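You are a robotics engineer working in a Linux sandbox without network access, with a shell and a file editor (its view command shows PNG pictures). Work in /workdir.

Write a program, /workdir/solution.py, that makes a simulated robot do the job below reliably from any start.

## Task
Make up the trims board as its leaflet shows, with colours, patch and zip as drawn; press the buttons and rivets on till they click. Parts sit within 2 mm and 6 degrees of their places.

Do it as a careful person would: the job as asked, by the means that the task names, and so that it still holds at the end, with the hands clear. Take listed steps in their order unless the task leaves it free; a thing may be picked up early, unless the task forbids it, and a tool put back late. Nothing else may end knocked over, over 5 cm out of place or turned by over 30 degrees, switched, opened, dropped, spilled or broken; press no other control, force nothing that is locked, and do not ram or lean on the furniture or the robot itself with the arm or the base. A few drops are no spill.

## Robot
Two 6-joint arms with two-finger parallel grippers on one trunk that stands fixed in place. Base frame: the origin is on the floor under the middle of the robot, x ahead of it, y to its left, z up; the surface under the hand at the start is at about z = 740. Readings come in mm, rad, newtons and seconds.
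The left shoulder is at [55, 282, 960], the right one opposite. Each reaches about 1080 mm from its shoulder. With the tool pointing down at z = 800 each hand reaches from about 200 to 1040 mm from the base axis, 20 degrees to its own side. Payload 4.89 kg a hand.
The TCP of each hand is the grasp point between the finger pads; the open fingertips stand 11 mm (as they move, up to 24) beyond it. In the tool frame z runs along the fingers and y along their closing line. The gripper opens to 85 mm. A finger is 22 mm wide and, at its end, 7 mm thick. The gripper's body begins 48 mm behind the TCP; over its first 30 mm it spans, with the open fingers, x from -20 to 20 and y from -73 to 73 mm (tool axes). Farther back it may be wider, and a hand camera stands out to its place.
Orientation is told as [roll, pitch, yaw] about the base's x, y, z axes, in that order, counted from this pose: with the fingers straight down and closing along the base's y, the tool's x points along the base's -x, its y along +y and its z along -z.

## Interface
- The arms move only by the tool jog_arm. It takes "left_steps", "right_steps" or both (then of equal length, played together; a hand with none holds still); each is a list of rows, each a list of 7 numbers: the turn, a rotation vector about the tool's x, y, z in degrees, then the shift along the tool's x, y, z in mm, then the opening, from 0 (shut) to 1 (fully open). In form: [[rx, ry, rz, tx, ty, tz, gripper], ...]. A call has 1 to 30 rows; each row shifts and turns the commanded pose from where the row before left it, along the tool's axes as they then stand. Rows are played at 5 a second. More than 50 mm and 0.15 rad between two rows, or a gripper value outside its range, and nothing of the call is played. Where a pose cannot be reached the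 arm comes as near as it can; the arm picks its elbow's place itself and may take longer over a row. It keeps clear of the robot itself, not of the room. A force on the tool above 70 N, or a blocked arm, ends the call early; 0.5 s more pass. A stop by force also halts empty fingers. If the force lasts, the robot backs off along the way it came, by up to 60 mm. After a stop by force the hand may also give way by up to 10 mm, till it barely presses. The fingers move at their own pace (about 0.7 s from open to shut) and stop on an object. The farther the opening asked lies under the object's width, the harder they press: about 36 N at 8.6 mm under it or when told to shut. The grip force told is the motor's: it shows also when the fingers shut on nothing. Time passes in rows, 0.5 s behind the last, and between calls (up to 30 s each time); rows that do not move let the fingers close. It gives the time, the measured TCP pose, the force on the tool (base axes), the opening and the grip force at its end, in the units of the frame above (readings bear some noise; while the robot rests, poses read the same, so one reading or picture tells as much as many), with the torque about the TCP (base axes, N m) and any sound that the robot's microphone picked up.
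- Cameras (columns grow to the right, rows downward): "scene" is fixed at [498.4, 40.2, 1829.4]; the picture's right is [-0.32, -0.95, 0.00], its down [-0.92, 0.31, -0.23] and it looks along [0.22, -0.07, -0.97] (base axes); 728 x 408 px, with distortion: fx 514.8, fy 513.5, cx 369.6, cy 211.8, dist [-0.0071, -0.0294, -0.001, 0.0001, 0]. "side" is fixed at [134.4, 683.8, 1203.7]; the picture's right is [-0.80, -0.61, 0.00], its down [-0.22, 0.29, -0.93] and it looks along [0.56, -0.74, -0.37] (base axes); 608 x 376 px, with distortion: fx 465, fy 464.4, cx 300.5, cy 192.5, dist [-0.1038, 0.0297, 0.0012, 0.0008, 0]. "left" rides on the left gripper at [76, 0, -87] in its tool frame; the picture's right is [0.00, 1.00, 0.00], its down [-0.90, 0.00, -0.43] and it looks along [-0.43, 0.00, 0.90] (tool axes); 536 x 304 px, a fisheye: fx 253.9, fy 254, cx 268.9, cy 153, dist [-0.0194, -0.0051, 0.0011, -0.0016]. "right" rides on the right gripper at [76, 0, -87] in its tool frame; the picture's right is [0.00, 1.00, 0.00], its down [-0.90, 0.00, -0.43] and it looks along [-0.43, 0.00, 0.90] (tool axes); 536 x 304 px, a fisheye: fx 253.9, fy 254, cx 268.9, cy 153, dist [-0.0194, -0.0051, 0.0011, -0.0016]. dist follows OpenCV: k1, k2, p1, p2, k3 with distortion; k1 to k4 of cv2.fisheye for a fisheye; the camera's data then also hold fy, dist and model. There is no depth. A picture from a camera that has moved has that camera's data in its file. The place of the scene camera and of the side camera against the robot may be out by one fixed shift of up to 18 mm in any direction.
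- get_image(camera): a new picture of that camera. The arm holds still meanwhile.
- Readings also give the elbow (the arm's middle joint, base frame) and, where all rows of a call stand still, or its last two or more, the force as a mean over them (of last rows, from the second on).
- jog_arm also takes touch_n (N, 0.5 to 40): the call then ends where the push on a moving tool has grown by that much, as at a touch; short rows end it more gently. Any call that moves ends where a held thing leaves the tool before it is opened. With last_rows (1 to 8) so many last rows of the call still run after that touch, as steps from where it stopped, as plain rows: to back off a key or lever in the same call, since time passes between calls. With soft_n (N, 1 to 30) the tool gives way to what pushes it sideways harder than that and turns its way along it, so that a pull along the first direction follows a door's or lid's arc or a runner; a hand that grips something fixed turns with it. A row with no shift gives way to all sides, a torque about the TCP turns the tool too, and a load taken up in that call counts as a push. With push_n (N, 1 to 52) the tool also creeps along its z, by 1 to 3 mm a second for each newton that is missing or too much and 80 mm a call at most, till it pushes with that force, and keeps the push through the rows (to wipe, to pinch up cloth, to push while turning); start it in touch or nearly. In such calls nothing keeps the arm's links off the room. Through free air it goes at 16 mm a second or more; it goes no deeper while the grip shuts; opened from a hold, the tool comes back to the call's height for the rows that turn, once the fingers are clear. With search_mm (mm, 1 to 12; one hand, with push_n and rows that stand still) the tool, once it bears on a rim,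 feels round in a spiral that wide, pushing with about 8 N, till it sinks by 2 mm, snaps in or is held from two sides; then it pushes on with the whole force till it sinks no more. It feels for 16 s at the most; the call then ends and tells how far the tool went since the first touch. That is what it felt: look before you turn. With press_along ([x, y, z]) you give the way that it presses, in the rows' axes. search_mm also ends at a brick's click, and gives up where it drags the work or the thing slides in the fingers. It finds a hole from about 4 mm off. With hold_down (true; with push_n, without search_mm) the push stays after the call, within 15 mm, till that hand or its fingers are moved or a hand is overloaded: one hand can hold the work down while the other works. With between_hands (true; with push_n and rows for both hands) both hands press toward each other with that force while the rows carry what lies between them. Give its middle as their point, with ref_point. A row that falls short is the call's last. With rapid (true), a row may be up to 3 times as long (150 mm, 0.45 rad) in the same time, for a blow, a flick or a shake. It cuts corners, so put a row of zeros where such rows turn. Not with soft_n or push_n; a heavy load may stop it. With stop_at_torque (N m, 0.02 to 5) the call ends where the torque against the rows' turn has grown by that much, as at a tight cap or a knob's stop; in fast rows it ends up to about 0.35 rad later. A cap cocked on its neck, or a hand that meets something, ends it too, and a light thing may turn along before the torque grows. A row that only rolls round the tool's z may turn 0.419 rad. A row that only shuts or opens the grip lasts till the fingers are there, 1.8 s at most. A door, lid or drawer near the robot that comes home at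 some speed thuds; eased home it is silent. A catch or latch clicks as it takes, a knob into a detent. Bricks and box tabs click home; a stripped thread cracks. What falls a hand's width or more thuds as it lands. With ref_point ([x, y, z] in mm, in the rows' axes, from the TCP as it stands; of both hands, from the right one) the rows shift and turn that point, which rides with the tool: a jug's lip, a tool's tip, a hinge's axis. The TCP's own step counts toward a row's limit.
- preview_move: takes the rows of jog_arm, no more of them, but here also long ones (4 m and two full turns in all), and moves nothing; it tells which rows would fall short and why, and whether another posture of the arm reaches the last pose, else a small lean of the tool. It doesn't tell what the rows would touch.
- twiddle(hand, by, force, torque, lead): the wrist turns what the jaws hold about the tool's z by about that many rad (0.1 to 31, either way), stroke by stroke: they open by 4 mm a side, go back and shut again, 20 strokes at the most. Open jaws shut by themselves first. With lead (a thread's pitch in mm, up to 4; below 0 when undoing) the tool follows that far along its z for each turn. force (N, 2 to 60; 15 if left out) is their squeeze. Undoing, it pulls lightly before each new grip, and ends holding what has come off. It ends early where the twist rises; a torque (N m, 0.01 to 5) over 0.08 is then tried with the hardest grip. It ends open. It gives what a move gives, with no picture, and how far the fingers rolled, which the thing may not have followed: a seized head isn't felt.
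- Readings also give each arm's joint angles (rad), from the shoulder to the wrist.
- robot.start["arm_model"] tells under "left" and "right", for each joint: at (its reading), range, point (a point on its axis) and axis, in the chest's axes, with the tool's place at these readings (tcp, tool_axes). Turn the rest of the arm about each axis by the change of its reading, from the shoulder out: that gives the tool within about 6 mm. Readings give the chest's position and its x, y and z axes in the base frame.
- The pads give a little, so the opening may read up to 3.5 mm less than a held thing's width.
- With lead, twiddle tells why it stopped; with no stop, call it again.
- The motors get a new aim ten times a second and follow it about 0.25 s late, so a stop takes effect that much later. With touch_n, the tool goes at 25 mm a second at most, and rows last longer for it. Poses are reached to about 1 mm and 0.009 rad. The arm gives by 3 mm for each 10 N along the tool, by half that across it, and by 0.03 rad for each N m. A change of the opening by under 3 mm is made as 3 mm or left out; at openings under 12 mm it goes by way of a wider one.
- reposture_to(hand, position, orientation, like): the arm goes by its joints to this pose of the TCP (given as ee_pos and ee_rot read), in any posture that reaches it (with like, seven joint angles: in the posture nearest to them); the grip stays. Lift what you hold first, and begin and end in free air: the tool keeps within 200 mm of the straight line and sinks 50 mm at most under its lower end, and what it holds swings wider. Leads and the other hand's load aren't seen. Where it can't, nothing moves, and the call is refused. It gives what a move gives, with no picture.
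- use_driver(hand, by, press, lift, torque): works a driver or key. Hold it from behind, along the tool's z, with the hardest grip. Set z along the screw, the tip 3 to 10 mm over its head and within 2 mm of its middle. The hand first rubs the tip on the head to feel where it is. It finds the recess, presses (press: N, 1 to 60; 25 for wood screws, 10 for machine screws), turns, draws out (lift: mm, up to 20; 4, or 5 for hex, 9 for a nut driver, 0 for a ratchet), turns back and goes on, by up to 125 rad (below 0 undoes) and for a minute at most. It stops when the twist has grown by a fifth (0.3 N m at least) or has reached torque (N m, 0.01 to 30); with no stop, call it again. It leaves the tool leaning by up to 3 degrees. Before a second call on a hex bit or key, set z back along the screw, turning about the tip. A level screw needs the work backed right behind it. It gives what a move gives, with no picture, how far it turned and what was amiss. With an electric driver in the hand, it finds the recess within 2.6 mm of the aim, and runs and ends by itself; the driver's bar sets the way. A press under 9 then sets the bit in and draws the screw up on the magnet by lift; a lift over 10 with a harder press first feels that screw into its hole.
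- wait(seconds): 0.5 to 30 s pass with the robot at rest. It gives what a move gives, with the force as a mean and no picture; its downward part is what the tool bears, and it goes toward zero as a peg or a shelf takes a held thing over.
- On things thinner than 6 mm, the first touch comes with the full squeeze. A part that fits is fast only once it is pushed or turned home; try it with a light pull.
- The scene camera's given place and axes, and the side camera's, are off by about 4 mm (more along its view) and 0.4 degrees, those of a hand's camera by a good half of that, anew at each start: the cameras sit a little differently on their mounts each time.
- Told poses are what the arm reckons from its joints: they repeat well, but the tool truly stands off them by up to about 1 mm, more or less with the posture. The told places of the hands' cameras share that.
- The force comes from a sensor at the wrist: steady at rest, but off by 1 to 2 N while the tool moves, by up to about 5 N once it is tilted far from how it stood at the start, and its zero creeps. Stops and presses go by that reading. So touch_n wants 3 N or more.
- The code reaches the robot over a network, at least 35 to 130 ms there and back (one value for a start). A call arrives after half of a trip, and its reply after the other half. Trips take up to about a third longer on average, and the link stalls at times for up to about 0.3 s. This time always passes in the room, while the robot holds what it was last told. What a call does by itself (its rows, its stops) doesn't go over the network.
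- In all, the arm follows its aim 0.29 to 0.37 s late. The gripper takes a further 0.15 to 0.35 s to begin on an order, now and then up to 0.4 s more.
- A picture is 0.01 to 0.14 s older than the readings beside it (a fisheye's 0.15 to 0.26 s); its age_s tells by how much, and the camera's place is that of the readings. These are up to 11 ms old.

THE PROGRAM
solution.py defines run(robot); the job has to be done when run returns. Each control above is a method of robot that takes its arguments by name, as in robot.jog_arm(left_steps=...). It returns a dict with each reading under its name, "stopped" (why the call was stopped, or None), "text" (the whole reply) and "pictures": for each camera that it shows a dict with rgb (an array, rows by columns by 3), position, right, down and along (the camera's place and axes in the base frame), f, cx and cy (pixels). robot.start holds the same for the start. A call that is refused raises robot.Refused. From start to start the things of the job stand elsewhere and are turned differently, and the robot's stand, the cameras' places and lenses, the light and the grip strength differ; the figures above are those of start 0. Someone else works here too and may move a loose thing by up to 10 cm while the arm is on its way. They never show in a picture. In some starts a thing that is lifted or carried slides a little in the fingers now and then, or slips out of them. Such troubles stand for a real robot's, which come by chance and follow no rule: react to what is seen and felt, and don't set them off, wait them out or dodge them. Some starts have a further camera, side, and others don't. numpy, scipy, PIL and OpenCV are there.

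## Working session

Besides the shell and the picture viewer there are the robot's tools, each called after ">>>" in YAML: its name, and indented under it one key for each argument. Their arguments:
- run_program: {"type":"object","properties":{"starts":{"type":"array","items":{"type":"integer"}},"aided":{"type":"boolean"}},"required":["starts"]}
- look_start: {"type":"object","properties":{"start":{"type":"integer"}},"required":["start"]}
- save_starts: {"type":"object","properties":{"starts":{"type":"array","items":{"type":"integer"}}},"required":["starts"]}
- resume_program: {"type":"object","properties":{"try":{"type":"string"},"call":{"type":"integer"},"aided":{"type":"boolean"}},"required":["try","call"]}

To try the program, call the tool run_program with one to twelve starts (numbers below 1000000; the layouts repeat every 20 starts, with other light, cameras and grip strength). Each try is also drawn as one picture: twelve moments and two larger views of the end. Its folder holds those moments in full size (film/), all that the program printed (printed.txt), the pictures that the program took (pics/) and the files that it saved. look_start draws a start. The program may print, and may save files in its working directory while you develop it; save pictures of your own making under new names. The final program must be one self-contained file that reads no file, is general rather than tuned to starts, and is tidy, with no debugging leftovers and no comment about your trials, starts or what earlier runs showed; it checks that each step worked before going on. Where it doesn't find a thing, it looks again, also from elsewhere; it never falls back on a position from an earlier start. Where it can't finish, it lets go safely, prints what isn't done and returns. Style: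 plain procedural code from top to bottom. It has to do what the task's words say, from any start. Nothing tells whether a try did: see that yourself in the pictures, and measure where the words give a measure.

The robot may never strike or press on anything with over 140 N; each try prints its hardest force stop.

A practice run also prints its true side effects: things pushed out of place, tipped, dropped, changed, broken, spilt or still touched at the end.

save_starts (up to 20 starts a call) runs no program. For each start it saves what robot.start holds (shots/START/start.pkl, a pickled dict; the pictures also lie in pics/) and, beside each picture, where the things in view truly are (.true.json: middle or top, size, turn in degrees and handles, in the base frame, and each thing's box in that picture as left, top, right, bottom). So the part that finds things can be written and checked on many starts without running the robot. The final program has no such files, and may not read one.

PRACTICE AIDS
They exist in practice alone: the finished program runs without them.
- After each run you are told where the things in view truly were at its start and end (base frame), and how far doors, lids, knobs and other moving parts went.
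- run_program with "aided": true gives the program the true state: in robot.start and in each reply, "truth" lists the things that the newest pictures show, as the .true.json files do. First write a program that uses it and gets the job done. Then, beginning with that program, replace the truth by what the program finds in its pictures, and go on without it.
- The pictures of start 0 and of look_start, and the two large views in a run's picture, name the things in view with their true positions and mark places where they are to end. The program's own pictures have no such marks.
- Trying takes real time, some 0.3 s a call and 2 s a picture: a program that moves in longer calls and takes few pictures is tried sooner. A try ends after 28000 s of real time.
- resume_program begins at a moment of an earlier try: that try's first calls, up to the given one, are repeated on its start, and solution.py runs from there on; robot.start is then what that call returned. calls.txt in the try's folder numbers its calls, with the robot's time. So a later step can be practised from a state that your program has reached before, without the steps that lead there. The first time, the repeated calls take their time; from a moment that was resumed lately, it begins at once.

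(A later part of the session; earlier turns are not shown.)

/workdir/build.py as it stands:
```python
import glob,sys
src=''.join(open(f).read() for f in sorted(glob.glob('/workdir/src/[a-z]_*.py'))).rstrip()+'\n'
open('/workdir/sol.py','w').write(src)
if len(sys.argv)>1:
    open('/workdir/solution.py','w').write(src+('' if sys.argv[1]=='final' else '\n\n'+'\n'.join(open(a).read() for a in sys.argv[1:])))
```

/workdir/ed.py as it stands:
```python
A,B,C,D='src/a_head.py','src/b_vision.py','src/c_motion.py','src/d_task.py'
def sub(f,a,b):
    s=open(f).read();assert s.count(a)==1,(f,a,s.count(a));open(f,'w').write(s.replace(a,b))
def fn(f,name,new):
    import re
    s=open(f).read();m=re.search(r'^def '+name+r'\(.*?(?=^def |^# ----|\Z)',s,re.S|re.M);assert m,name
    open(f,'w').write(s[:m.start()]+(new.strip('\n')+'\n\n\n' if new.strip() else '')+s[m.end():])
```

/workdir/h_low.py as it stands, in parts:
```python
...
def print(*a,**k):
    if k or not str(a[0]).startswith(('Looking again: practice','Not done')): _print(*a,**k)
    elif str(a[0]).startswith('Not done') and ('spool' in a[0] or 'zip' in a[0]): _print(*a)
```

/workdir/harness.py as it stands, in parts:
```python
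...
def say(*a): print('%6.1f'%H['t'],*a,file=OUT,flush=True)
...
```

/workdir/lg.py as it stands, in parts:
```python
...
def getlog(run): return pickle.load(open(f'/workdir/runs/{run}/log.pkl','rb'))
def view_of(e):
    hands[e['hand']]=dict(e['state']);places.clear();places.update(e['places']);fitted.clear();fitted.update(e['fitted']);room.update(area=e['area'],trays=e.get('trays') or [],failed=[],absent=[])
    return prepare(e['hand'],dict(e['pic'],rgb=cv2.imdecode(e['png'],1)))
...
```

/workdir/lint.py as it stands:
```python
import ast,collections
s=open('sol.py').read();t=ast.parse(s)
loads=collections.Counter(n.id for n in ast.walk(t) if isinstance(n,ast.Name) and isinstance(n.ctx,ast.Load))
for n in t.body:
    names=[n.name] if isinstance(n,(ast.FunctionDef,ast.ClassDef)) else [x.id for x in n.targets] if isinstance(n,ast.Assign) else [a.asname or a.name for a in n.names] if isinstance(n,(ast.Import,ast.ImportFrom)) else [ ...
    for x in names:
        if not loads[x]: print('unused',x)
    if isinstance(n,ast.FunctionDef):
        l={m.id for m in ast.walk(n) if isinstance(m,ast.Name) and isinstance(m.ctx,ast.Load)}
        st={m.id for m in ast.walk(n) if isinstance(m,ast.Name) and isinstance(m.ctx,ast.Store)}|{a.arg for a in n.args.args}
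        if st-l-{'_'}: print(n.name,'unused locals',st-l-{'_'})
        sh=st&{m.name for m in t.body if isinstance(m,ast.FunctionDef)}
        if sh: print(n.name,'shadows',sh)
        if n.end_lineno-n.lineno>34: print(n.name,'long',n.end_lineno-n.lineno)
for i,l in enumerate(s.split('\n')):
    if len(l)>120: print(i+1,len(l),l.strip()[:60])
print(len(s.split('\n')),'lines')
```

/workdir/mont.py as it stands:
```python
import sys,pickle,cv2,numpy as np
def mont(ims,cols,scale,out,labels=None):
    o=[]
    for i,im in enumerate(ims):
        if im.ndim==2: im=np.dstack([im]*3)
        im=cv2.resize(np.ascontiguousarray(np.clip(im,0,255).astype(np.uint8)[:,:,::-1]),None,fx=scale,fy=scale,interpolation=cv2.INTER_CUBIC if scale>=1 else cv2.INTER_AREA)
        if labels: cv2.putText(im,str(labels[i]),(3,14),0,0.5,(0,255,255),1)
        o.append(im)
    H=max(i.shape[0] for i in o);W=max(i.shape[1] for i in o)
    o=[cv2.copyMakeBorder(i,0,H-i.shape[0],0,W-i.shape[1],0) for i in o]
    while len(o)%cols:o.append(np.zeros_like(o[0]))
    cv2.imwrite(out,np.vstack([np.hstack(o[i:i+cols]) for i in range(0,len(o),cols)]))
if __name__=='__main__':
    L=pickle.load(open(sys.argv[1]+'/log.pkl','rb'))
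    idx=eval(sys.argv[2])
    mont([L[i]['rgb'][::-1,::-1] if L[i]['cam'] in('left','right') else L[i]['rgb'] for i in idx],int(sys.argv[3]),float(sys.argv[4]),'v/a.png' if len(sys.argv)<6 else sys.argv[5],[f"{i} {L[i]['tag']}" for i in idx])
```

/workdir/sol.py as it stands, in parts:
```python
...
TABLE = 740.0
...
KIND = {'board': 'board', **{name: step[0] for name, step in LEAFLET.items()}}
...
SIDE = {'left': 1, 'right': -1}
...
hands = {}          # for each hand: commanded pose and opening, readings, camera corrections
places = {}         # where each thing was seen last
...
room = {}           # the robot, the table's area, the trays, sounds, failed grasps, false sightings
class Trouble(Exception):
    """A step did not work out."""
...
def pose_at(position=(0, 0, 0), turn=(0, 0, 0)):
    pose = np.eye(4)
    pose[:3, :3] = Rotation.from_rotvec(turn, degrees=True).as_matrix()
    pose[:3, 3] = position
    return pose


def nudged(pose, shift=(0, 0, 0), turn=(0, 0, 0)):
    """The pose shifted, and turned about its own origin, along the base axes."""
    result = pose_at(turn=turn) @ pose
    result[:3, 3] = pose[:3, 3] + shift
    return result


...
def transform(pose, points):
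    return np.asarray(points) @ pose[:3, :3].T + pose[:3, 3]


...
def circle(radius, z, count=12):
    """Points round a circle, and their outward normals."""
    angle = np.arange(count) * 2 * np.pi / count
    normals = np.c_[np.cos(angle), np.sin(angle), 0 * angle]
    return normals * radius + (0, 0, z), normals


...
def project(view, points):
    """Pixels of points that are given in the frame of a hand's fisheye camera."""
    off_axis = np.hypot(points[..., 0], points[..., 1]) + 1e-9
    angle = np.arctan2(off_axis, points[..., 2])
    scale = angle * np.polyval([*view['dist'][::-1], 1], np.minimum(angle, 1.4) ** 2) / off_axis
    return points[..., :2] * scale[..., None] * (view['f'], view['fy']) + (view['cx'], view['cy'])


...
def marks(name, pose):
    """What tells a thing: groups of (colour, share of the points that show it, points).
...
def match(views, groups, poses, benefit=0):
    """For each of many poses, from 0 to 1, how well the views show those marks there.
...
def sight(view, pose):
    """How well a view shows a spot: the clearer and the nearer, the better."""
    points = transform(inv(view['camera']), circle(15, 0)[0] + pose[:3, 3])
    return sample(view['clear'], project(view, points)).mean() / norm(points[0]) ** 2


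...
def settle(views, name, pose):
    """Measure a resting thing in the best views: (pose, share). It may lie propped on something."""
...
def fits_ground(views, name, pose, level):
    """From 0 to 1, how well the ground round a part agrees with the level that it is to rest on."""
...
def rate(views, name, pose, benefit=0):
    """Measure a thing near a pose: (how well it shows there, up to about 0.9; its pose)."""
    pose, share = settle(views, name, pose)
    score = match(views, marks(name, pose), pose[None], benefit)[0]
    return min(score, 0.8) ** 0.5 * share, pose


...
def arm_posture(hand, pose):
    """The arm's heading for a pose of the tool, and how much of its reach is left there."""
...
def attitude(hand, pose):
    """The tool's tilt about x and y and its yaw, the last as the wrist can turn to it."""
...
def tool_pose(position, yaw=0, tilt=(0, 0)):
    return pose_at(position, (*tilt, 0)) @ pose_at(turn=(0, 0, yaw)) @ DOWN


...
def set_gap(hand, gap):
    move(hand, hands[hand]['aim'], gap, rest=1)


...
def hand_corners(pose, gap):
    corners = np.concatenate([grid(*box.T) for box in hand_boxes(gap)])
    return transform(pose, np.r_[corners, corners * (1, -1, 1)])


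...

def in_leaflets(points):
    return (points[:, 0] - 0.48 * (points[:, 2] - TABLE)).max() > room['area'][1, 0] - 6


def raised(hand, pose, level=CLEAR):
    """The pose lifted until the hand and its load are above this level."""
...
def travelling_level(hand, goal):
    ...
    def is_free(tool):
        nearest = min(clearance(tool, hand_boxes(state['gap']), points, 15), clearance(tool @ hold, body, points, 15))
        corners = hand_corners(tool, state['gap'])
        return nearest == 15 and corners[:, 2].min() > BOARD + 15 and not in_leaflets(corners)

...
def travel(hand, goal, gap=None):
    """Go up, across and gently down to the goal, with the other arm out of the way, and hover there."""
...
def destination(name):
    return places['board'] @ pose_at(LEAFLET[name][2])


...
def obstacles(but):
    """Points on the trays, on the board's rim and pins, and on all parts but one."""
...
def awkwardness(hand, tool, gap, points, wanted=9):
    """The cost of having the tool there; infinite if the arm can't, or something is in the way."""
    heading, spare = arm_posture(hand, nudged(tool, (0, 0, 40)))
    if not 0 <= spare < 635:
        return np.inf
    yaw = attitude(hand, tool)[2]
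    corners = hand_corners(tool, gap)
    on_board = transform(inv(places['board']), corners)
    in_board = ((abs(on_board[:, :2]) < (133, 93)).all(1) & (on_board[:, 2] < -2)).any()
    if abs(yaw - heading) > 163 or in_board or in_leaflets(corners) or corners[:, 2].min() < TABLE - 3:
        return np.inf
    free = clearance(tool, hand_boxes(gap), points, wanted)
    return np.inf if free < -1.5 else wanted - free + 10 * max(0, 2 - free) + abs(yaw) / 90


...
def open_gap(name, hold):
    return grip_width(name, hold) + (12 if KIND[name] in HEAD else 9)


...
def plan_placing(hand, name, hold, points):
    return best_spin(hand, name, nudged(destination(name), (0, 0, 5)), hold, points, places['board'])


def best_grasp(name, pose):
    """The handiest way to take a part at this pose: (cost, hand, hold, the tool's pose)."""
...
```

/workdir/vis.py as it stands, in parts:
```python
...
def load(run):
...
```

>>> run_program:
  starts: [527,522,534,537,530,521]
  aided: true

```text
start 527: the program ran to its end; ended at 596 s after 322 calls; force stops 0; side effects: none; picture: runs/040_start527/film.png
truly, at the start (base frame, mm): trims board middle [708.0, -64.0, 761.0], turned -13.0 degrees; sample spool middle [865.0, -492.0, 755.0], turned 4.0 degrees; sample spool middle [871.0, -369.0, 775.0], turned -176.0 degrees; sample spool middle [760.0, -218.0, 755.0], turned 166.0 degrees; waist patch middle [778.0, 138.0, 758.0], turned -94.0 degrees; zip card middle [785.0, -350.0, 761.0], turned -90.0 degrees; tack button middle [875.0, 156.0, 761.0], turned -94.0 degrees; tack button middle [882.0, 256.0, 761.0], turned -94.0 degrees; tack button middle [871.0, 106.0, 761.0], turned -94.0 degrees; tack button middle [878.0, 206.0, 761.0],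 turned -94.0 degrees; patch rivet middle [787.0, 262.0, 759.0], turned -94.0 degrees; patch rivet middle [784.0, 217.0, 759.0], turned -94.0 degrees; spool board middle [830.0, -350.0, 750.0], turned -90.0 degrees; button board middle [821.0, 185.0, 749.0], turned -94.0 degrees
truly, at the end (base frame, mm): trims board middle [708.0, -64.0, 761.0], turned -13.0 degrees; sample spool middle [625.0, 13.0, 781.0], turned 32.0 degrees; sample spool middle [681.0, 0.0, 781.0], turned -59.0 degrees; sample spool middle [738.0, -13.0, 781.0], turned 10.0 degrees; waist patch middle [778.0, 138.0, 758.0], turned -94.0 degrees; zip card middle [668.0, -57.0, 758.0], turned -13.0 degrees; tack button middle [875.0, 156.0, 761.0], turned -94.0 degrees; tack button middle [882.0, 256.0, 761.0], turned -94.0 degrees; tack button middle [871.0, 106.0, 761.0], turned -94.0 degrees; tack button middle [878.0, 206.0, 761.0], turned -94.0 degrees; patch rivet middle [787.0, 262.0, 759.0], turned -94.0 degrees; patch rivet middle [784.0, 217.0, 759.0], turned -94.0 degrees
Looking again: the green spool is not where it was.

start 522: the program ran to its end; ended at 315 s after 157 calls; force stops 0; side effects: none; picture: runs/040_start522/film.png
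truly, at the start (base frame, mm): trims board middle [674.0, 48.0, 761.0], turned -14.0 degrees; sample spool middle [810.0, -290.0, 775.0], turned 129.0 degrees; sample spool middle [773.0, -125.0, 775.0], turned 150.0 degrees; sample spool middle [720.0, -200.0, 775.0], turned 107.0 degrees; waist patch middle [653.0, 336.0, 758.0], turned -107.0 degrees; zip card middle [665.0, -210.0, 761.0], turned -82.0 degrees; tack button middle [751.0, 332.0, 761.0], turned -107.0 degrees; tack button middle [781.0, 427.0, 761.0], turned -107.0 degrees; tack button middle [736.0, 284.0, 761.0], turned -107.0 degrees; tack button middle [766.0, 380.0, 761.0], turned -107.0 degrees; patch rivet middle [690.0, 456.0, 759.0], turned -107.0 degrees; patch rivet middle [677.0, 413.0, 759.0], turned -107.0 degrees; button board middle [706.0, 372.0, 749.0], turned -107.0 degrees; tension bar leaflet middle [954.0, 295.0, 873.0], turned -90.0 degrees; spool board middle [710.0, -204.0, 750.0], turned -82.0 degrees
truly, at the end (base frame, mm): trims board middle [674.0, 48.0, 761.0], turned -14.0 degrees; sample spool middle [593.0, 127.0, 781.0], turned -55.0 degrees; sample spool middle [649.0, 113.0, 781.0], turned -95.0 degrees; sample spool middle [705.0, 98.0, 781.0], turned 143.0 degrees; waist patch middle [653.0, 336.0, 758.0], turned -107.0 degrees; zip card middle [635.0, 56.0, 758.0], turned -14.0 degrees; tack button middle [751.0, 332.0, 761.0], turned -107.0 degrees; tack button middle [781.0, 427.0, 761.0], turned -107.0 degrees; tack button middle [736.0, 284.0, 761.0], turned -107.0 degrees; tack button middle [766.0, 380.0, 761.0], turned -107.0 degrees; patch rivet middle [690.0, 456.0, 759.0], turned -107.0 degrees; patch rivet middle [677.0, 413.0, 759.0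], turned -107.0 degrees; button board middle [706.0, 372.0, 749.0], turned -107.0 degrees

start 534: the program ran to its end; ended at 695 s after 350 calls; force stops 0; side effects: none; picture: runs/040_start534/film.png
truly, at the start (base frame, mm): trims board middle [677.0, -30.0, 761.0], turned -178.0 degrees; sample spool middle [824.0, -338.0, 775.0], turned 175.0 degrees; sample spool middle [636.0, -165.0, 755.0], turned -178.0 degrees; sample spool middle [766.0, -450.0, 755.0], turned 9.0 degrees; waist patch middle [666.0, 207.0, 758.0], turned -98.0 degrees; zip card middle [685.0, -300.0, 761.0], turned -90.0 degrees; tack button middle [764.0, 218.0, 761.0], turned -98.0 degrees; tack button middle [778.0, 317.0, 761.0], turned -98.0 degrees; tack button middle [756.0, 168.0, 761.0], turned -98.0 degrees; tack button middle [771.0, 267.0, 761.0], turned -98.0 degrees; patch rivet middle [684.0, 331.0, 759.0], turned -98.0 degrees; patch rivet middle [678.0, 286.0, 759.0], turned -98.0 degrees; button board middle [713.0, 251.0, 749.0], turned -98.0 degrees; spool board middle [730.0, -300.0, 750.0], turned -90.0 degrees; tension bar leaflet middle [954.0, 195.0, 873.0], turned -90.0 degrees; trims board leaflet middle [954.0, -245.0, 873.0], turned -90.0 degrees
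truly, at the end (base frame, mm): trims board middle [677.0, -30.0, 761.0], turned -178.0 degrees; sample spool middle [777.0, -84.0, 781.0], turned -107.0 degrees; sample spool middle [719.0, -86.0, 781.0], turned 35.0 degrees; sample spool middle [661.0, -88.0, 781.0], turned -133.0 degrees; waist patch middle [666.0, 207.0, 758.0], turned -98.0 degrees; zip card middle [717.0, -27.0, 758.0], turned -178.0 degrees; tack button middle [764.0, 218.0, 761.0], turned -98.0 degrees; tack button middle [778.0, 317.0, 761.0], turned -98.0 degrees; tack button middle [756.0, 168.0, 761.0], turned -98.0 degrees; tack button middle [771.0, 267.0, 761.0], turned -98.0 degrees; patch rivet middle [684.0, 331.0, 759.0], turned -98.0 degrees; patch rivet middle [678.0, 286.0, 759.0], turned -98.0 degrees; spool board middle [730.0, -300.0, 750.0], turned -90.0 degrees; button board middle [713.0, 251.0, 749.0], turned -98.0 degrees

start 537: the program ran to its end; ended at 533 s after 249 calls; force stops 0; side effects: none; picture: runs/040_start537/film.png
truly, at the start (base frame, mm): trims board middle [803.0, 32.0, 761.0], turned -166.0 degrees; sample spool middle [879.0, -396.0, 755.0], turned 165.0 degrees; sample spool middle [949.0, -112.0, 755.0], turned -4.0 degrees; sample spool middle [898.0, -223.0, 775.0], turned 131.0 degrees; waist patch middle [778.0, 254.0, 758.0], turned -100.0 degrees; zip card middle [799.0, -237.0, 761.0], turned -99.0 degrees; tack button middle [876.0, 263.0, 761.0], turned -100.0 degrees; tack button middle [893.0, 361.0, 761.0], turned -100.0 degrees; tack button middle [868.0, 213.0, 761.0], turned -100.0 degrees; tack button middle [885.0, 312.0, 761.0], turned -100.0 degrees; patch rivet middle [799.0, 377.0, 759.0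], turned -100.0 degrees; patch rivet middle [792.0, 332.0, 759.0], turned -100.0 degrees; button board middle [826.0, 296.0, 749.0], turned -100.0 degrees; spool board middle [844.0, -244.0, 750.0], turned -99.0 degrees
truly, at the end (base frame, mm): trims board middle [803.0, 32.0, 761.0], turned -166.0 degrees; sample spool middle [912.0, 1.0, 781.0], turned -71.0 degrees; sample spool middle [856.0, -13.0, 781.0], turned -170.0 degrees; sample spool middle [800.0, -27.0, 781.0], turned 15.0 degrees; waist patch middle [778.0, 254.0, 758.0], turned -100.0 degrees; zip card middle [841.0, 44.0, 758.0], turned -166.0 degrees; tack button middle [876.0, 263.0, 761.0], turned -100.0 degrees; tack button middle [893.0, 361.0, 761.0], turned -100.0 degrees; tack button middle [868.0, 213.0, 761.0], turned -100.0 degrees; tack button middle [885.0, 312.0, 761.0], turned -100.0 degrees; patch rivet middle [799.0, 377.0, 759.0], turned -100.0 degrees; patch rivet middle [792.0, 332.0, 759.0], turned -100.0 degrees
Looking again: the zip cannot be put on the way it is held.
Looking again: the zip cannot be put on the way it is held.

start 530: the program ran to its end; ended at 738 s after 407 calls; force stops 0; side effects: none; picture: runs/040_start530/film.png
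truly, at the start (base frame, mm): trims board middle [598.0, 40.0, 761.0], turned -2.0 degrees; sample spool middle [535.0, -265.0, 755.0], turned 95.0 degrees; sample spool middle [708.0, -203.0, 775.0], turned -111.0 degrees; sample spool middle [605.0, -124.0, 755.0], turned 173.0 degrees; waist patch middle [579.0, 246.0, 758.0], turned -91.0 degrees; zip card middle [641.0, -266.0, 761.0], turned -96.0 degrees; tack button middle [674.0, 269.0, 761.0], turned -91.0 degrees; tack button middle [677.0, 369.0, 761.0], turned -91.0 degrees; tack button middle [673.0, 219.0, 761.0], turned -91.0 degrees; tack button middle [675.0, 319.0, 761.0], turned -91.0 degrees; patch rivet middle [582.0, 371.0, 759.0], turned -91.0 degrees; patch rivet middle [581.0, 326.0, 759.0], turned -91.0 degrees; spool board middle [686.0, -271.0, 750.0], turned -96.0 degrees; button board middle [620.0, 295.0, 749.0], turned -91.0 degrees; trims board leaflet middle [911.0, -208.0, 873.0], turned -90.0 degrees; tension bar leaflet middle [904.0, 245.0, 873.0], turned -90.0 degrees
truly, at the end (base frame, mm): trims board middle [598.0, 40.0, 761.0], turned -2.0 degrees; sample spool middle [502.0, 100.0, 781.0], turned -134.0 degrees; sample spool middle [560.0, 98.0, 781.0], turned 92.0 degrees; sample spool middle [618.0, 96.0, 781.0], turned 49.0 degrees; waist patch middle [579.0, 246.0, 758.0], turned -91.0 degrees; zip card middle [559.0, 40.0, 758.0], turned -2.0 degrees; tack button middle [674.0, 269.0, 761.0], turned -91.0 degrees; tack button middle [677.0, 369.0, 761.0], turned -91.0 degrees; tack button middle [673.0, 219.0, 761.0], turned -91.0 degrees; tack button middle [675.0, 319.0, 761.0], turned -91.0 degrees; patch rivet middle [582.0, 371.0, 759.0], turned -91.0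 degrees; patch rivet middle [581.0, 326.0, 759.0], turned -91.0 degrees; button board middle [620.0, 295.0, 749.0], turned -91.0 degrees; spool board middle [686.0, -271.0, 750.0], turned -96.0 degrees

start 521: the program ran to its end; ended at 648 s after 325 calls; force stops 0; side effects: none; picture: runs/040_start521/film.png
truly, at the start (base frame, mm): trims board middle [800.0, -133.0, 761.0], turned 152.0 degrees; sample spool middle [899.0, -493.0, 775.0], turned 139.0 degrees; sample spool middle [941.0, -368.0, 775.0], turned 141.0 degrees; sample spool middle [782.0, -450.0, 775.0], turned 46.0 degrees; waist patch middle [831.0, 107.0, 758.0], turned -91.0 degrees; zip card middle [832.0, -412.0, 761.0], turned -88.0 degrees; tack button middle [926.0, 130.0, 761.0], turned -91.0 degrees; tack button middle [928.0, 230.0, 761.0], turned -91.0 degrees; tack button middle [925.0, 80.0, 761.0], turned -91.0 degrees; tack button middle [927.0, 180.0, 761.0], turned -91.0 degrees; patch rivet middle [833.0, 232.0, 759.0], turned -91.0 degrees; patch rivet middle [832.0, 187.0, 759.0], turned -91.0 degrees; button board middle [872.0, 156.0, 749.0], turned -91.0 degrees; spool board middle [877.0, -411.0, 750.0], turned -88.0 degrees
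truly, at the end (base frame, mm): trims board middle [800.0, -133.0, 761.0], turned 152.0 degrees; sample spool middle [860.0, -229.0, 781.0], turned 92.0 degrees; sample spool middle [808.0, -202.0, 781.0], turned -15.0 degrees; sample spool middle [757.0, -176.0, 781.0], turned -179.0 degrees; waist patch middle [831.0, 107.0, 758.0], turned -91.0 degrees; zip card middle [836.0, -150.0, 758.0], turned 152.0 degrees; tack button middle [926.0, 130.0, 761.0], turned -91.0 degrees; tack button middle [928.0, 230.0, 761.0], turned -91.0 degrees; tack button middle [925.0, 80.0, 761.0], turned -91.0 degrees; tack button middle [927.0, 180.0, 761.0], turned -91.0 degrees; patch rivet middle [833.0, 232.0, 759.0], turned -91.0 degrees; patch rivet middle [832.0, 187.0, 759.0], turned -91.0 degrees
```

```bash
cd /workdir && cp final_034.py solution.py; for d in runs/040_*; do echo == $d; grep -E "carry|LET GO|TROUBLE|Error|MISSING|SLID|\[\'" $d/dev.txt | grep -v -E "RESULT|END" | sed 's/  */ /g; s/\. / /g; s/\.\]/]/g; s/carry //; s/ cpu.*//' | cut -c1-110 | awk '/LET GO/{printf " GO@%s",$NF;next}{printf "\n%s",$0}'; echo; done; grep -h -o "cpu [0-9.]*$" runs/040_*/dev.txt | sort | tail -1
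```

```text
== runs/040_start521

 126.3 line_up level 34.0 [ 899 -493] [ 859 -229] edge 107 371
 160.6 line_up level 85.0 [ 941 -367] [ 808 -202] edge 233 371 GO@315
 231.6 set_down level 85.0 [ 913 -255] [ 722 -280] edge 345 285 GO@319
 337.4 set_down level 34.0 [ 684 -354] [ 642 -280] edge 246 205
 379.3 line_up level 34.0 [ 642 -280] [ 808 -202] edge 205 371
 415.2 line_up level 34.0 [ 782 -450] [ 757 -175] edge 150 320 GO@322
 493.3 set_down level 34.0 [ 755 -241] [ 682 -280] edge 318 245 GO@314
 578.0 set_down level 34.0 [ 731 -226] [ 642 -240] edge 294 205
 624.3 line_up level 34.0 [ 632 -270] [ 757 -175] edge 195 320
== runs/040_start522

 131.3 line_up level 74.0 [ 811 -289] [592 128] edge 111 319 GO@293
 214.7 line_up level 85.0 [ 731 -133] [593 127] edge 267 320
 253.4 line_up level 34.0 [ 773 -124] [649 114] edge 276 376
 291.3 line_up level 34.0 [ 720 -200] [705 99] edge 200 432
== runs/040_start527

 118.2 set_down level 44.0 [ 866 -492] [ 656 -340] edge 48 200
 155.8 line_up level 34.0 [ 656 -340] [625 13] edge 200 254 GO@244
 227.0 set_down level 34.0 [ 662 -256] [ 596 -220] edge 284 225 GO@258
 311.7 set_down level 34.0 [ 581 -239] [ 576 -340] edge 210 200
 351.1 line_up level 34.0 [ 576 -340] [624 13] edge 200 253
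 387.0 line_up level 34.0 [ 871 -369] [681 1] edge 171 310
 424.5 set_down level 34.0 [ 760 -217] [ 676 -220] edge 323 305
 460.0 line_up level 34.0 [ 676 -221] [738 -12] edge 305 367 GO@325
 513.6 TROUBLE find_nearby the green spool is not where it was pic 77
 574.2 line_up level 34.0 [ 597 -178] [738 -12] edge 226 367
== runs/040_start530

 116.2 set_down level 34.0 [ 535 -265] [ 454 -230] edge 185 220 GO@212
 177.2 set_down level 34.0 [ 519 -277] [ 434 -250] edge 173 200
 216.7 line_up level 34.0 [ 434 -251] [503 100] edge 199 274
 254.8 line_up level 34.0 [ 707 -203] [561 98] edge 247 332 GO@388
 342.7 set_down level 54.0 [682 -76] [ 514 -130] edge 374 285
 387.1 line_up level 34.0 [ 514 -130] [561 99] edge 285 332 GO@308
 448.9 set_down level 34.0 [ 539 -109] [ 454 -110] edge 310 225
 486.0 line_up level 34.0 [ 454 -110] [561 98] edge 225 332
 524.9 set_down level 34.0 [ 604 -124] [ 534 -210] edge 326 240 GO@277
 586.9 set_down level 34.0 [ 523 -143] [ 434 -130] edge 294 205 GO@255
 670.8 set_down level 34.0 [508 -77] [ 474 -150] edge 279 245
 714.5 line_up level 34.0 [ 474 -150] [619 97] edge 245 390
== runs/040_start534

 121.1 line_up level 34.0 [ 824 -338] [778 -84] edge 152 406 GO@406
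 196.9 set_down level 64.0 [ 791 -166] [ 558 -210] edge 324 280 GO@284
 301.2 set_down level 34.0 [ 562 -197] [ 478 -210] edge 289 205
 341.9 line_up level 34.0 [ 478 -211] [777 -84] edge 205 406
 380.4 set_down level 44.0 [ 642 -157] [ 478 -130] edge 333 205
 414.4 line_up level 34.0 [ 478 -130] [719 -86] edge 205 404 GO@377
 477.0 set_down level 34.0 [ 571 -185] [ 498 -230] edge 298 225 GO@286
 558.5 set_down level 34.0 [ 569 -152] [ 478 -150] edge 296 205
 597.8 line_up level 34.0 [ 478 -151] [719 -86] edge 205 404
 634.9 set_down level 44.0 [ 766 -450] [ 558 -290] edge 40 200
 669.7 line_up level 34.0 [ 557 -291] [661 -88] edge 199 388
== runs/040_start537

 103.0 TROUBLE line_up the zip cannot be put on the way it is held pic 15
 191.2 TROUBLE line_up the zip cannot be put on the way it is held pic 26
 346.2 set_down level 44.0 [ 879 -397] [636 -70] edge 53 205
 385.1 line_up level 34.0 [637 -70] [913 1] edge 206 451
 431.2 set_down level 44.0 [ 949 -113] [636 -70] edge 337 205
 470.0 line_up level 34.0 [635 -70] [856 -13] edge 204 425
 506.8 line_up level 34.0 [ 898 -223] [800 -28] edge 227 369
cpu 0.06
```

```bash
cd /workdir && head -22 runs/040_start537/dev.txt | cut -c1-150; cat > t51.py <<'E'
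import pickle,numpy as np
import sol as S
from sol import *
np.set_printoptions(suppress=True,precision=1,linewidth=200)
L=pickle.load(open('runs/040_start537/log.pkl','rb'))
for i,e in enumerate(L[:42]):
    if e['name']=='zip' and 'approach' in e['stack'] and 'close_views' not in e['stack'] or e['state']['load']:
        places.clear();places.update(e['places']);room.update(area=e['area'],trays=e['trays'],failed=[])
        for h in SIDE: hands[h]=dict(shoulder=e['state']['shoulder']*(1,SIDE[h]*SIDE[e['hand']],1))
        if e['state']['load']: hand,hold=e['hand'],e['state']['load'][1];c=None
        else: c,hand,hold,_=best_grasp('zip',places['zip'])
        tool=nudged(destination('zip'),(0,0,5))@inv(hold);hd,sp=arm_posture(hand,nudged(tool,(0,0,40)));co=hand_corners(tool,41)
        print(i,e['stack'][-2:],c,hand,hold[:3,3],attitude(hand,tool),'rel yaw %.2f spare %.1f leaf %.1f'%(attitude(hand,tool)[2]-hd,sp,room['area'][1,0]-6-(co[:,0]-.48*(co[:,2]-TABLE)).max()),plan_placing(hand,'zip',hold,obstacles('zip'))[0])
E
python3 t51.py
```

```text
  57.8 == zip
  96.3   approach pic 15 right [ 0.  0. 81.] true-est [-0.5  0.3  2.5] z 761.0 tilt 0
 103.0 TROUBLE line_up the zip cannot be put on the way it is held pic 15
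 119.8   set down zip [ 636.3 -210.3  741.5]
 128.8    new place zip card [636.0, -210.0, 744.0] -99.0 0
 183.2   approach pic 26 right [ 0.  0. 81.] true-est [0.  0.1 2.5] z 744.0 tilt 0
 191.2 TROUBLE line_up the zip cannot be put on the way it is held pic 26
 201.2   set down zip [ 635.6 -210.1  741.5]
 294.2   approach pic 43 right [ 0.  0. 80.] true-est [-0.3 -0.1  2.5] z 744.0 tilt 0
 324.7    new place zip card [841.0, 44.0, 758.0] -166.0 0
 324.7 == yellow spool
 337.6   approach pic 48 right [24. -7. 74.] true-est [ 0.1  0.6 -0.3] z 755.0 tilt 90
 346.2   carry set_down level 44.0 [ 879. -397.] [636. -70.] edge 53 205 cpu 0.03
 364.9   set down yellow spool [637.1 -69.3 767.5]
 371.4    new place sample spool [637.0, -70.0, 767.0] 43.0 0
 377.3   approach pic 50 right [ 1. 16. -2.] true-est [-0.2 -0.2 -0.5] z 767.0 tilt 0
 385.1   carry line_up level 34.0 [637. -70.] [913.   1.] edge 206 451 cpu 0.02
 406.5    new place sample spool [912.0, 1.0, 781.0] -71.0 0
 406.5 == white spool
 422.7   approach pic 55 right [25. -2. 86.] true-est [ 0.1  0.2 -0.3] z 755.0 tilt 90
 431.2   carry set_down level 44.0 [ 949. -113.] [636. -70.] edge 337 205 cpu 0.04
 450.2   set down white spool [634.9 -68.8 767.5]
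14 ['pick', 'approach'] 1.7311006878855806 right [ 0.  0. 20.] [ 0.   0.  14.4] rel yaw -7.80 spare 0.5 leaf 159.6 0.8303952811029024
15 ['pick', 'approach'] 1.7302351910539202 right [ 0.  0. 20.] [ 0.   0.  14.4] rel yaw -7.80 spare 0.5 leaf 159.6 0.8303952811029024
26 ['pick', 'approach'] 1.7252707844289565 right [ 0.  0. 20.] [ 0.   0.  14.4] rel yaw -7.79 spare 0.3 leaf 159.3 0.8303507954314722
```

```bash
cd /workdir && cat > e61.py <<'E'
from ed import *
fn(C,'in_leaflets','''
def gap_to_leaflets(points):
    return room['area'][1, 0] - 6 - (points[:, 0] - 0.48 * (points[:, 2] - TABLE)).max()
''')
sub(C,"and not in_leaflets(corners)","and gap_to_leaflets(corners) > 0")
sub(C,'''    if abs(yaw - heading) > 163 or in_board or in_leaflets(corners) or corners[:, 2].min() < TABLE - 3:
        return np.inf
''','''    leeway = min(spare, 163 - abs(yaw - heading), gap_to_leaflets(corners))
    if leeway < 0 or in_board or corners[:, 2].min() < TABLE - 3:
        return np.inf
''')
sub(C,"wanted - free + 10 * max(0, 2 - free) + abs(yaw) / 90","wanted - free + 10 * max(0, 2 - free) + max(0, 5 - leeway) + abs(yaw) / 90")
E
python3 e61.py && python3 build.py && python3 lint.py && python3 t51.py && awk 'length>120' sol.py | wc -l
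cat > h_front.py <<'E'
# practice: the stub leaves some parts in the strip by the table's front edge
_line_up=line_up;DROPPED=set();_fit=fit;ONLY=('zip','black button','silver button','yellow spool','white spool')
def fit(name,*a,**k):
    if name in ONLY: _fit(name,*a,**k)
def check_all(): pass
def line_up(hand,name):
    if name in DROPPED or name=='zip': return _line_up(hand,name)
    DROPPED.add(name);st=hands[hand];rng=np.random.default_rng(int(abs(st['pose'][0,3])*100));hold=st['load'][1]
    (f,r),(_,l)=room['area'];spot=np.array((f+rng.uniform(45,85),(l+r)/2+SIDE[hand]*rng.uniform(0,260),0))
    tool=tool_pose(spot,SIDE[hand]*-60,(25*SIDE[hand]*(KIND[name]=='spool'),0));tool=nudged(tool,spot-(tool@hold)[:3,3]+(0,0,TABLE))
    travel(hand,raised(hand,tool,TABLE+10));st['load']=None;set_gap(hand,open_gap(name,hold))
    say('  LET GO',np.round(spot),'front',f);raise Trouble('practice')
_print=print
def print(*a,**k):
    if k or not str(a[0]).startswith(('Looking again: practice','Not done')): _print(*a,**k)
    elif str(a[0]).startswith('Not done'): _print('missing',set(ONLY)-fitted)
E
python3 build.py harness.py h_front.py && python3 -m py_compile solution.py && echo ok
```

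```text
measure long 35
unused run
1621 lines
14 ['pick', 'approach'] 3.596292738298849 right [-16.   0.  20.] [ 0.   0.  14.4] rel yaw -7.94 spare 15.9 leaf 175.1 1.362253998182838
15 ['pick', 'approach'] 3.595427241467189 right [-16.   0.  20.] [ 0.   0.  14.4] rel yaw -7.94 spare 15.9 leaf 175.1 1.362253998182838
26 ['pick', 'approach'] 3.5904628348422283 right [-16.   0.  20.] [ 0.   0.  14.4] rel yaw -7.93 spare 15.7 leaf 174.8 1.3622095125114106
0
ok
```

>>> run_program:
  starts: [550,557,559]
  aided: true

```text
start 550: the program ran to its end; ended at 980 s after 544 calls; force stops 0; side effects: none; picture: runs/041_start550/film.png
truly, at the start (base frame, mm): trims board middle [598.0, 40.0, 761.0], turned -2.0 degrees; sample spool middle [535.0, -265.0, 755.0], turned 95.0 degrees; sample spool middle [708.0, -203.0, 775.0], turned -111.0 degrees; sample spool middle [605.0, -124.0, 755.0], turned 173.0 degrees; waist patch middle [579.0, 246.0, 758.0], turned -91.0 degrees; zip card middle [641.0, -266.0, 761.0], turned -96.0 degrees; tack button middle [674.0, 269.0, 761.0], turned -91.0 degrees; tack button middle [677.0, 369.0, 761.0], turned -91.0 degrees; tack button middle [673.0, 219.0, 761.0], turned -91.0 degrees; tack button middle [675.0, 319.0, 761.0], turned -91.0 degrees; patch rivet middle [582.0, 371.0, 759.0], turned -91.0 degrees; patch rivet middle [581.0, 326.0, 759.0], turned -91.0 degrees; button board middle [620.0, 295.0, 749.0], turned -91.0 degrees; spool board middle [686.0, -271.0, 750.0], turned -96.0 degrees; trims board leaflet middle [911.0, -208.0, 873.0], turned -90.0 degrees; tension bar leaflet middle [904.0, 245.0, 873.0], turned -90.0 degrees
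truly, at the end (base frame, mm): trims board middle [599.0, 40.0, 761.0], turned -2.0 degrees; sample spool middle [503.0, 101.0, 781.0], turned 138.0 degrees; sample spool middle [561.0, 98.0, 781.0], turned 94.0 degrees; sample spool middle [605.0, -124.0, 755.0], turned 173.0 degrees; waist patch middle [579.0, 246.0, 758.0], turned -91.0 degrees; zip card middle [559.0, 39.0, 758.0], turned -2.0 degrees; tack button middle [674.0, 269.0, 761.0], turned -91.0 degrees; tack button middle [534.0, -16.0, 759.0], turned 75.0 degrees; tack button middle [576.0, -17.0, 759.0], turned -30.0 degrees; tack button middle [675.0, 319.0, 761.0], turned -91.0 degrees; patch rivet middle [582.0, 371.0, 759.0], turned -91.0 degrees; patch rivet middle [581.0, 326.0, 759.0], turned -91.0 degrees; button board middle [620.0, 295.0, 749.0], turned -91.0 degrees; spool board middle [686.0, -271.0, 750.0], turned -96.0 degrees
Looking again: the left hand lost its part.
Looking again: the left hand lost its part.
missing set()

start 557: the program ran to its end; ended at 1178 s after 545 calls; force stops 0; side effects: none; picture: runs/041_start557/film.png
truly, at the start (base frame, mm): trims board middle [803.0, 32.0, 761.0], turned -166.0 degrees; sample spool middle [879.0, -396.0, 755.0], turned 165.0 degrees; sample spool middle [949.0, -112.0, 755.0], turned -4.0 degrees; sample spool middle [898.0, -223.0, 775.0], turned 131.0 degrees; waist patch middle [778.0, 254.0, 758.0], turned -100.0 degrees; zip card middle [799.0, -237.0, 761.0], turned -99.0 degrees; tack button middle [876.0, 263.0, 761.0], turned -100.0 degrees; tack button middle [893.0, 361.0, 761.0], turned -100.0 degrees; tack button middle [868.0, 213.0, 761.0], turned -100.0 degrees; tack button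 middle [885.0, 312.0, 761.0], turned -100.0 degrees; patch rivet middle [799.0, 377.0, 759.0], turned -100.0 degrees; patch rivet middle [792.0, 332.0, 759.0], turned -100.0 degrees; spool board middle [844.0, -244.0, 750.0], turned -99.0 degrees; button board middle [826.0, 296.0, 749.0], turned -100.0 degrees
truly, at the end (base frame, mm): trims board middle [803.0, 32.0, 761.0], turned -166.0 degrees; sample spool middle [912.0, 1.0, 781.0], turned -18.0 degrees; sample spool middle [856.0, -13.0, 781.0], turned -117.0 degrees; sample spool middle [898.0, -223.0, 775.0], turned 131.0 degrees; waist patch middle [778.0, 254.0, 758.0], turned -100.0 degrees; zip card middle [841.0, 44.0, 758.0], turned -166.0 degrees; tack button middle [876.0, 263.0, 761.0], turned -100.0 degrees; tack button middle [850.0, 104.0, 759.0], turned -67.0 degrees; tack button middle [809.0, 93.0, 759.0], turned -94.0 degrees; tack button middle [885.0, 312.0, 761.0], turned -100.0 degrees; patch rivet middle [799.0, 377.0, 759.0], turned -100.0 degrees; patch rivet middle [792.0, 332.0, 759.0], turned -100.0 degrees
Looking again: the silver button is not rightly in the fingers.
Looking again: the black button is not where it was.
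missing set()

start 559: the program ran to its end; ended at 1990 s after 912 calls; force stops 0; side effects: none; picture: runs/041_start559/film.png
truly, at the start (base frame, mm): trims board middle [670.0, -35.0, 761.0], turned 87.0 degrees; sample spool middle [586.0, -351.0, 755.0], turned -86.0 degrees; sample spool middle [585.0, -232.0, 755.0], turned -95.0 degrees; sample spool middle [781.0, -305.0, 775.0], turned -93.0 degrees; waist patch middle [661.0, 205.0, 758.0], turned -71.0 degrees; zip card middle [686.0, -301.0, 761.0], turned -93.0 degrees; tack button middle [743.0, 259.0, 761.0], turned -71.0 degrees; tack button middle [711.0, 354.0, 761.0], turned -71.0 degrees; tack button middle [759.0, 212.0, 761.0], turned -71.0 degrees; tack button middle [727.0, 307.0, 761.0], turned -71.0 degrees; patch rivet middle [621.0, 324.0, 759.0], turned -71.0 degrees; patch rivet middle [636.0, 281.0, 759.0], turned -71.0 degrees; button board middle [683.0, 266.0, 749.0], turned -71.0 degrees; tension bar leaflet middle [954.0, 195.0, 873.0], turned -90.0 degrees; spool board middle [731.0, -303.0, 750.0], turned -93.0 degrees
truly, at the end (base frame, mm): trims board middle [670.0, -35.0, 761.0], turned 87.0 degrees; sample spool middle [586.0, -351.0, 755.0], turned -86.0 degrees; sample spool middle [585.0, -232.0, 755.0], turned -95.0 degrees; sample spool middle [781.0, -305.0, 775.0], turned -93.0 degrees; waist patch middle [661.0, 205.0, 758.0], turned -71.0 degrees; zip card middle [670.0, -74.0, 758.0], turned 87.0 degrees; tack button middle [743.0, 259.0, 761.0], turned -71.0 degrees; tack button middle [724.0, -101.0, 759.0], turned 128.0 degrees; tack button middle [347.0, 99.0, 745.0], turned -134.0 degrees; tack button middle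 [727.0, 307.0, 761.0], turned -71.0 degrees; patch rivet middle [621.0, 324.0, 759.0], turned -71.0 degrees; patch rivet middle [636.0, 281.0, 759.0], turned -71.0 degrees; button board middle [683.0, 266.0, 749.0], turned -71.0 degrees; spool board middle [731.0, -303.0, 750.0], turned -93.0 degrees
Looking again: the silver button is not where it was.
Looking again: the silver button does not show in its place.
Looking again: the right hand lost its part.
Looking again: the black button is nowhere to be seen.
Looking again: the black button is nowhere to be seen.
Looking again: the black button is nowhere to be seen.
Looking again: the black button is nowhere to be seen.
Looking again: the black button is not where it was.
Looking again: the black button is nowhere to be seen.
Looking again: the black button is not where it was.
Looking again: the black button is nowhere to be seen.
Looking again: the black button is nowhere to be seen.
Looking again: the black button is nowhere to be seen.
Looking again: the black button is nowhere to be seen.
Stopped: the black button could not be put on.
missing {'black button', 'yellow spool', 'white spool'}
```

```bash
cd /workdir && cp final_034.py solution.py; for d in runs/041_*; do echo == $d; grep -E "LET GO|TROUBLE|Error|MISSING|SLID|\[\'" $d/dev.txt | grep -v -E "RESULT|END" | sed 's/  */ /g; s/\. / /g; s/\.\]/]/g' | cut -c1-150 | head -24; done
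```

```text
== runs/041_start550
 130.5 LET GO [313 211 0] front 231.0
 328.8 LET GO [315 209 0] front 231.0
 443.8 TROUBLE move the left hand lost its part pic 72
 559.7 TROUBLE move the left hand lost its part pic 97
 716.0 LET GO [ 307 -123 0] front 231.0
 849.6 LET GO [299 -20 0] front 231.0
== runs/041_start557
 148.9 LET GO [482 70 0] front 427.0
 288.7 TROUBLE pick the silver button is not rightly in the fingers pic 41
 553.0 LET GO [487 53 0] front 427.0
 642.8 TROUBLE find_nearby the black button is not where it was pic 83
 836.8 LET GO [491 -32 0] front 427.0
1028.7 LET GO [ 495 -135 0] front 427.0
== runs/041_start559
 135.5 LET GO [361 58 0] front 279.0
 275.7 TROUBLE find_nearby the silver button is not where it was pic 44
 440.0 TROUBLE check_place the silver button does not show in its place pic 68
 567.2 TROUBLE move the right hand lost its part pic 83
 762.2 LET GO [347 98 0] front 279.0
 868.3 survey pic 125 ['black button MISSING']
 980.2 survey pic 146 ['black button MISSING']
1090.3 survey pic 167 ['black button MISSING']
1201.7 survey pic 188 ['black button MISSING']
1325.3 TROUBLE find_nearby the black button is not where it was pic 212
1432.9 survey pic 233 ['black button MISSING']
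1547.6 TROUBLE find_nearby the black button is not where it was pic 257
1648.3 survey pic 278 ['black button MISSING']
1760.2 survey pic 299 ['black button MISSING']
1871.5 survey pic 320 ['black button MISSING']
1981.2 survey pic 341 ['black button MISSING']
1981.2 TROUBLE fit the black button could not be put on pic 341
```

```bash
cd /workdir && cat lg.py | head -40; ls -la runs/041_start559/log.pkl; sed -n 1,32p runs/041_start559/dev.txt | cut -c1-130
```

```text
import subprocess;subprocess.run(['python3','/workdir/build.py'])
import sol,glob,pickle,time,sys,os
from sol import *
from mont import mont
np.set_printoptions(suppress=True, precision=2, linewidth=200)
TN={'board':'trims board','zip':'zip card','patch':'waist patch','rivet':'patch rivet','button':'tack button','spool':'sample spool'}
def getlog(run): return pickle.load(open(f'/workdir/runs/{run}/log.pkl','rb'))
def view_of(e):
    hands[e['hand']]=dict(e['state']);places.clear();places.update(e['places']);fitted.clear();fitted.update(e['fitted']);room.update(area=e['area'],trays=e.get('trays') or [],failed=[],absent=[])
    return prepare(e['hand'],dict(e['pic'],rgb=cv2.imdecode(e['png'],1)))
def draw(v,name,pose,half=None,k=4,pts=True):
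    tc=inv(v['camera'])@pose;P,_=outline(name,inv(tc)[:3,3])[:2];uv=project(v,transform(tc,P))
    c=(uv.min(0)+uv.max(0))/2;half=half or int(abs(uv-c).max()+10);o=np.round(c).astype(int)-half
    im=cv2.getRectSubPix(v['rgb'],(2*half+1,)*2,tuple(map(float,np.round(c))));im=cv2.resize(im,None,fx=k,fy=k,interpolation=cv2.INTER_CUBIC)
    if pts:
        for q in uv: cv2.circle(im,tuple(map(int,(q-o+.5)*k)),1,(0,255,0),-1)
        E=find_edges(v,name,tc,2)
        for q,f in zip(E[1],E[3]):
            if f: cv2.circle(im,tuple(map(int,(q-o+.5)*k)),1,(255,0,255),-1)
    return np.ascontiguousarray(im[::-1,::-1])
def true_of(e,name,near):
    c=[t for t in e['truth'] or [] if t['name']==TN[KIND[name]]]
    return min(c,key=lambda t:norm(t['centre']-near)) if c else None
-rw-r--r-- 1 agent agent 90226099 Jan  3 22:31 runs/041_start559/log.pkl
  55.2 == zip
  72.8   approach pic 15 right [ 0.  0. 87.] true-est [0.  0.1 2.5] z 761.0 tilt 0
 102.4    new place zip card [670.0, -74.0, 758.0] 87.0 0
 102.4 == silver button
 117.4   approach pic 20 left [ 0.  0. -0.] true-est [-1.4  0.2 -0.2] z 761.0 tilt 0
 135.5   LET GO [361.  58.   0.] front 279.0
 143.7    new place tack button [359.0, 59.0, 747.0] -123.0 49
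 255.0 survey pic 41 ['silver button off 332']
 275.7 TROUBLE find_nearby the silver button is not where it was pic 44
 412.5   approach pic 65 left [ 0.  0. -0.] true-est [1.7 1.5 1.8] z 747.0 tilt 49
 435.8   thread True err [ 1.3 -1.1  2. ] [-0.3 -0.1  0.3] F [ 0.3 -0.4  6.3]
 440.0    new place tack button [730.0, -103.0, 759.0] -173.0 0
 440.0 TROUBLE check_place the silver button does not show in its place pic 68
 508.6   approach pic 79 right [0. 0. 0.] true-est [-1.   0.1 -0.2] z 759.0 tilt 0
 531.3   set down silver button [ 524.6 -100.3  745.2]
 534.0    new place tack button [524.0, -100.0, 745.0] -172.0 0
 557.7   approach pic 83 right [ 0.  0. -0.] true-est [-0.8  0.2 -0.2] z 745.0 tilt 0
 567.2     ['line_up', 'move'] ['stopped in row 5 (right hand): the held thing left the tool;']
 567.2 TROUBLE move the right hand lost its part pic 83
 569.6    new place tack button [604.0, -100.0, 759.0] 172.0 0
 633.0   approach pic 94 right [ 0.  0. 50.] true-est [-0.7 -0.3 -0.2] z 759.0 tilt 0
 655.1   set down silver button [ 524.3 -159.9  745.2]
 658.8    new place tack button [524.0, -160.0, 745.0] 173.0 0
 683.7   approach pic 98 right [ 0.  0. -0.] true-est [-0.3  0.3 -0.2] z 745.0 tilt 0
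 710.1    new place tack button [724.0, -101.0, 761.0] 128.0 0
 729.0 == black button
 744.2   approach pic 104 left [0. 0. 0.] true-est [-1.1  0.5 -0.2] z 761.0 tilt 0
 762.2   LET GO [347.  98.   0.] front 279.0
 770.1    new place tack button [347.0, 99.0, 745.0] -134.0 0
 868.3 survey pic 125 ['black button MISSING']
 980.2 survey pic 146 ['black button MISSING']
1090.3 survey pic 167 ['black button MISSING']
```

```bash
cd /workdir && cat > t52.py <<'E'
from lg import *
L=getlog('041_start559');P=pose_at((347,99,745.25));ims=[];V=[]
for i in range(116,126):
    e=L[i];v=view_of(e);V.append(v)
    px=project(v,transform(inv(v['camera']),P[:3,3]));s=sight(v,P)
    if s>0:
        print(i,e['hand'],e['state']['pose'][:3,3],px,s**-.5,'match',match([v],marks('black button',P),P[None]),[float(match([v],[g],P[None])[0].round(2)) for g in marks('black button',P)])
        x,y=px.round().astype(int);print('  tones button',v['tones'][y,x],'around',v['tones'][y+16,x],v['tones'][y,x+16])
        im=v['rgb'][...,::-1].copy();cv2.circle(im,(x,y),20,(0,255,0),1);ims.append(im)
print(rate(V,'black button',P)[0],fits_ground(V,'black button',P,TABLE),settle(V,'black button',P)[1])
cv2.imwrite('v/black559.png',np.hstack(ims[:2]))
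E
python3 t52.py
```

```text
0.0 0.6 0.0Traceback (most recent call last):
  File "/workdir/t52.py", line 11, in <module>
    cv2.imwrite('v/black559.png',np.hstack(ims[:2]))
                                 ~~~~~~~~~^^^^^^^^^
    return _nx.concatenate(arrs, 1, dtype=dtype, casting=casting)
           ~~~~~~~~~~~~~~~^^^^^^^^^^^^^^^^^^^^^^^^^^^^^^^^^^^^^^^
ValueError: need at least one array to concatenate
```

View /workdir/v/black559.png

```text
The path /workdir/v/black559.png does not exist. Please provide a valid path.
```

```bash
cd /workdir && sed -i 's/range(116,126)/range(108,126)/' t52.py && python3 t52.py
```

```text
108 right [ 385.3 -275.7  930.1] [505.53 103.78] 464.18345536059365 match [0.11] [0.15, 0.71, 1.0]
  tones button [ 0.03 -0.02 -0.06] around [0.   0.01 0.  ] [0.   0.   0.06]
109 right [ 484.7 -195.4  930.5] [483.38  27.93] 442.69545097706987 match [0.31] [0.67, 0.48, 0.95]
  tones button [ 0.03 -0.03 -0.61] around [-0.   -0.01 -0.15] [ 0.01  0.   -0.01]
113 left [383.1 225.  929.5] [158.31  80.33] 305.0268534529651 match [0.34] [0.36, 0.96, 1.0]
  tones button [ 0.04 -0.02 -0.27] around [0.01 0.   0.02] [ 0.    0.01 -0.08]
0.49379122136373027 1.0 0.8863636363636364
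```

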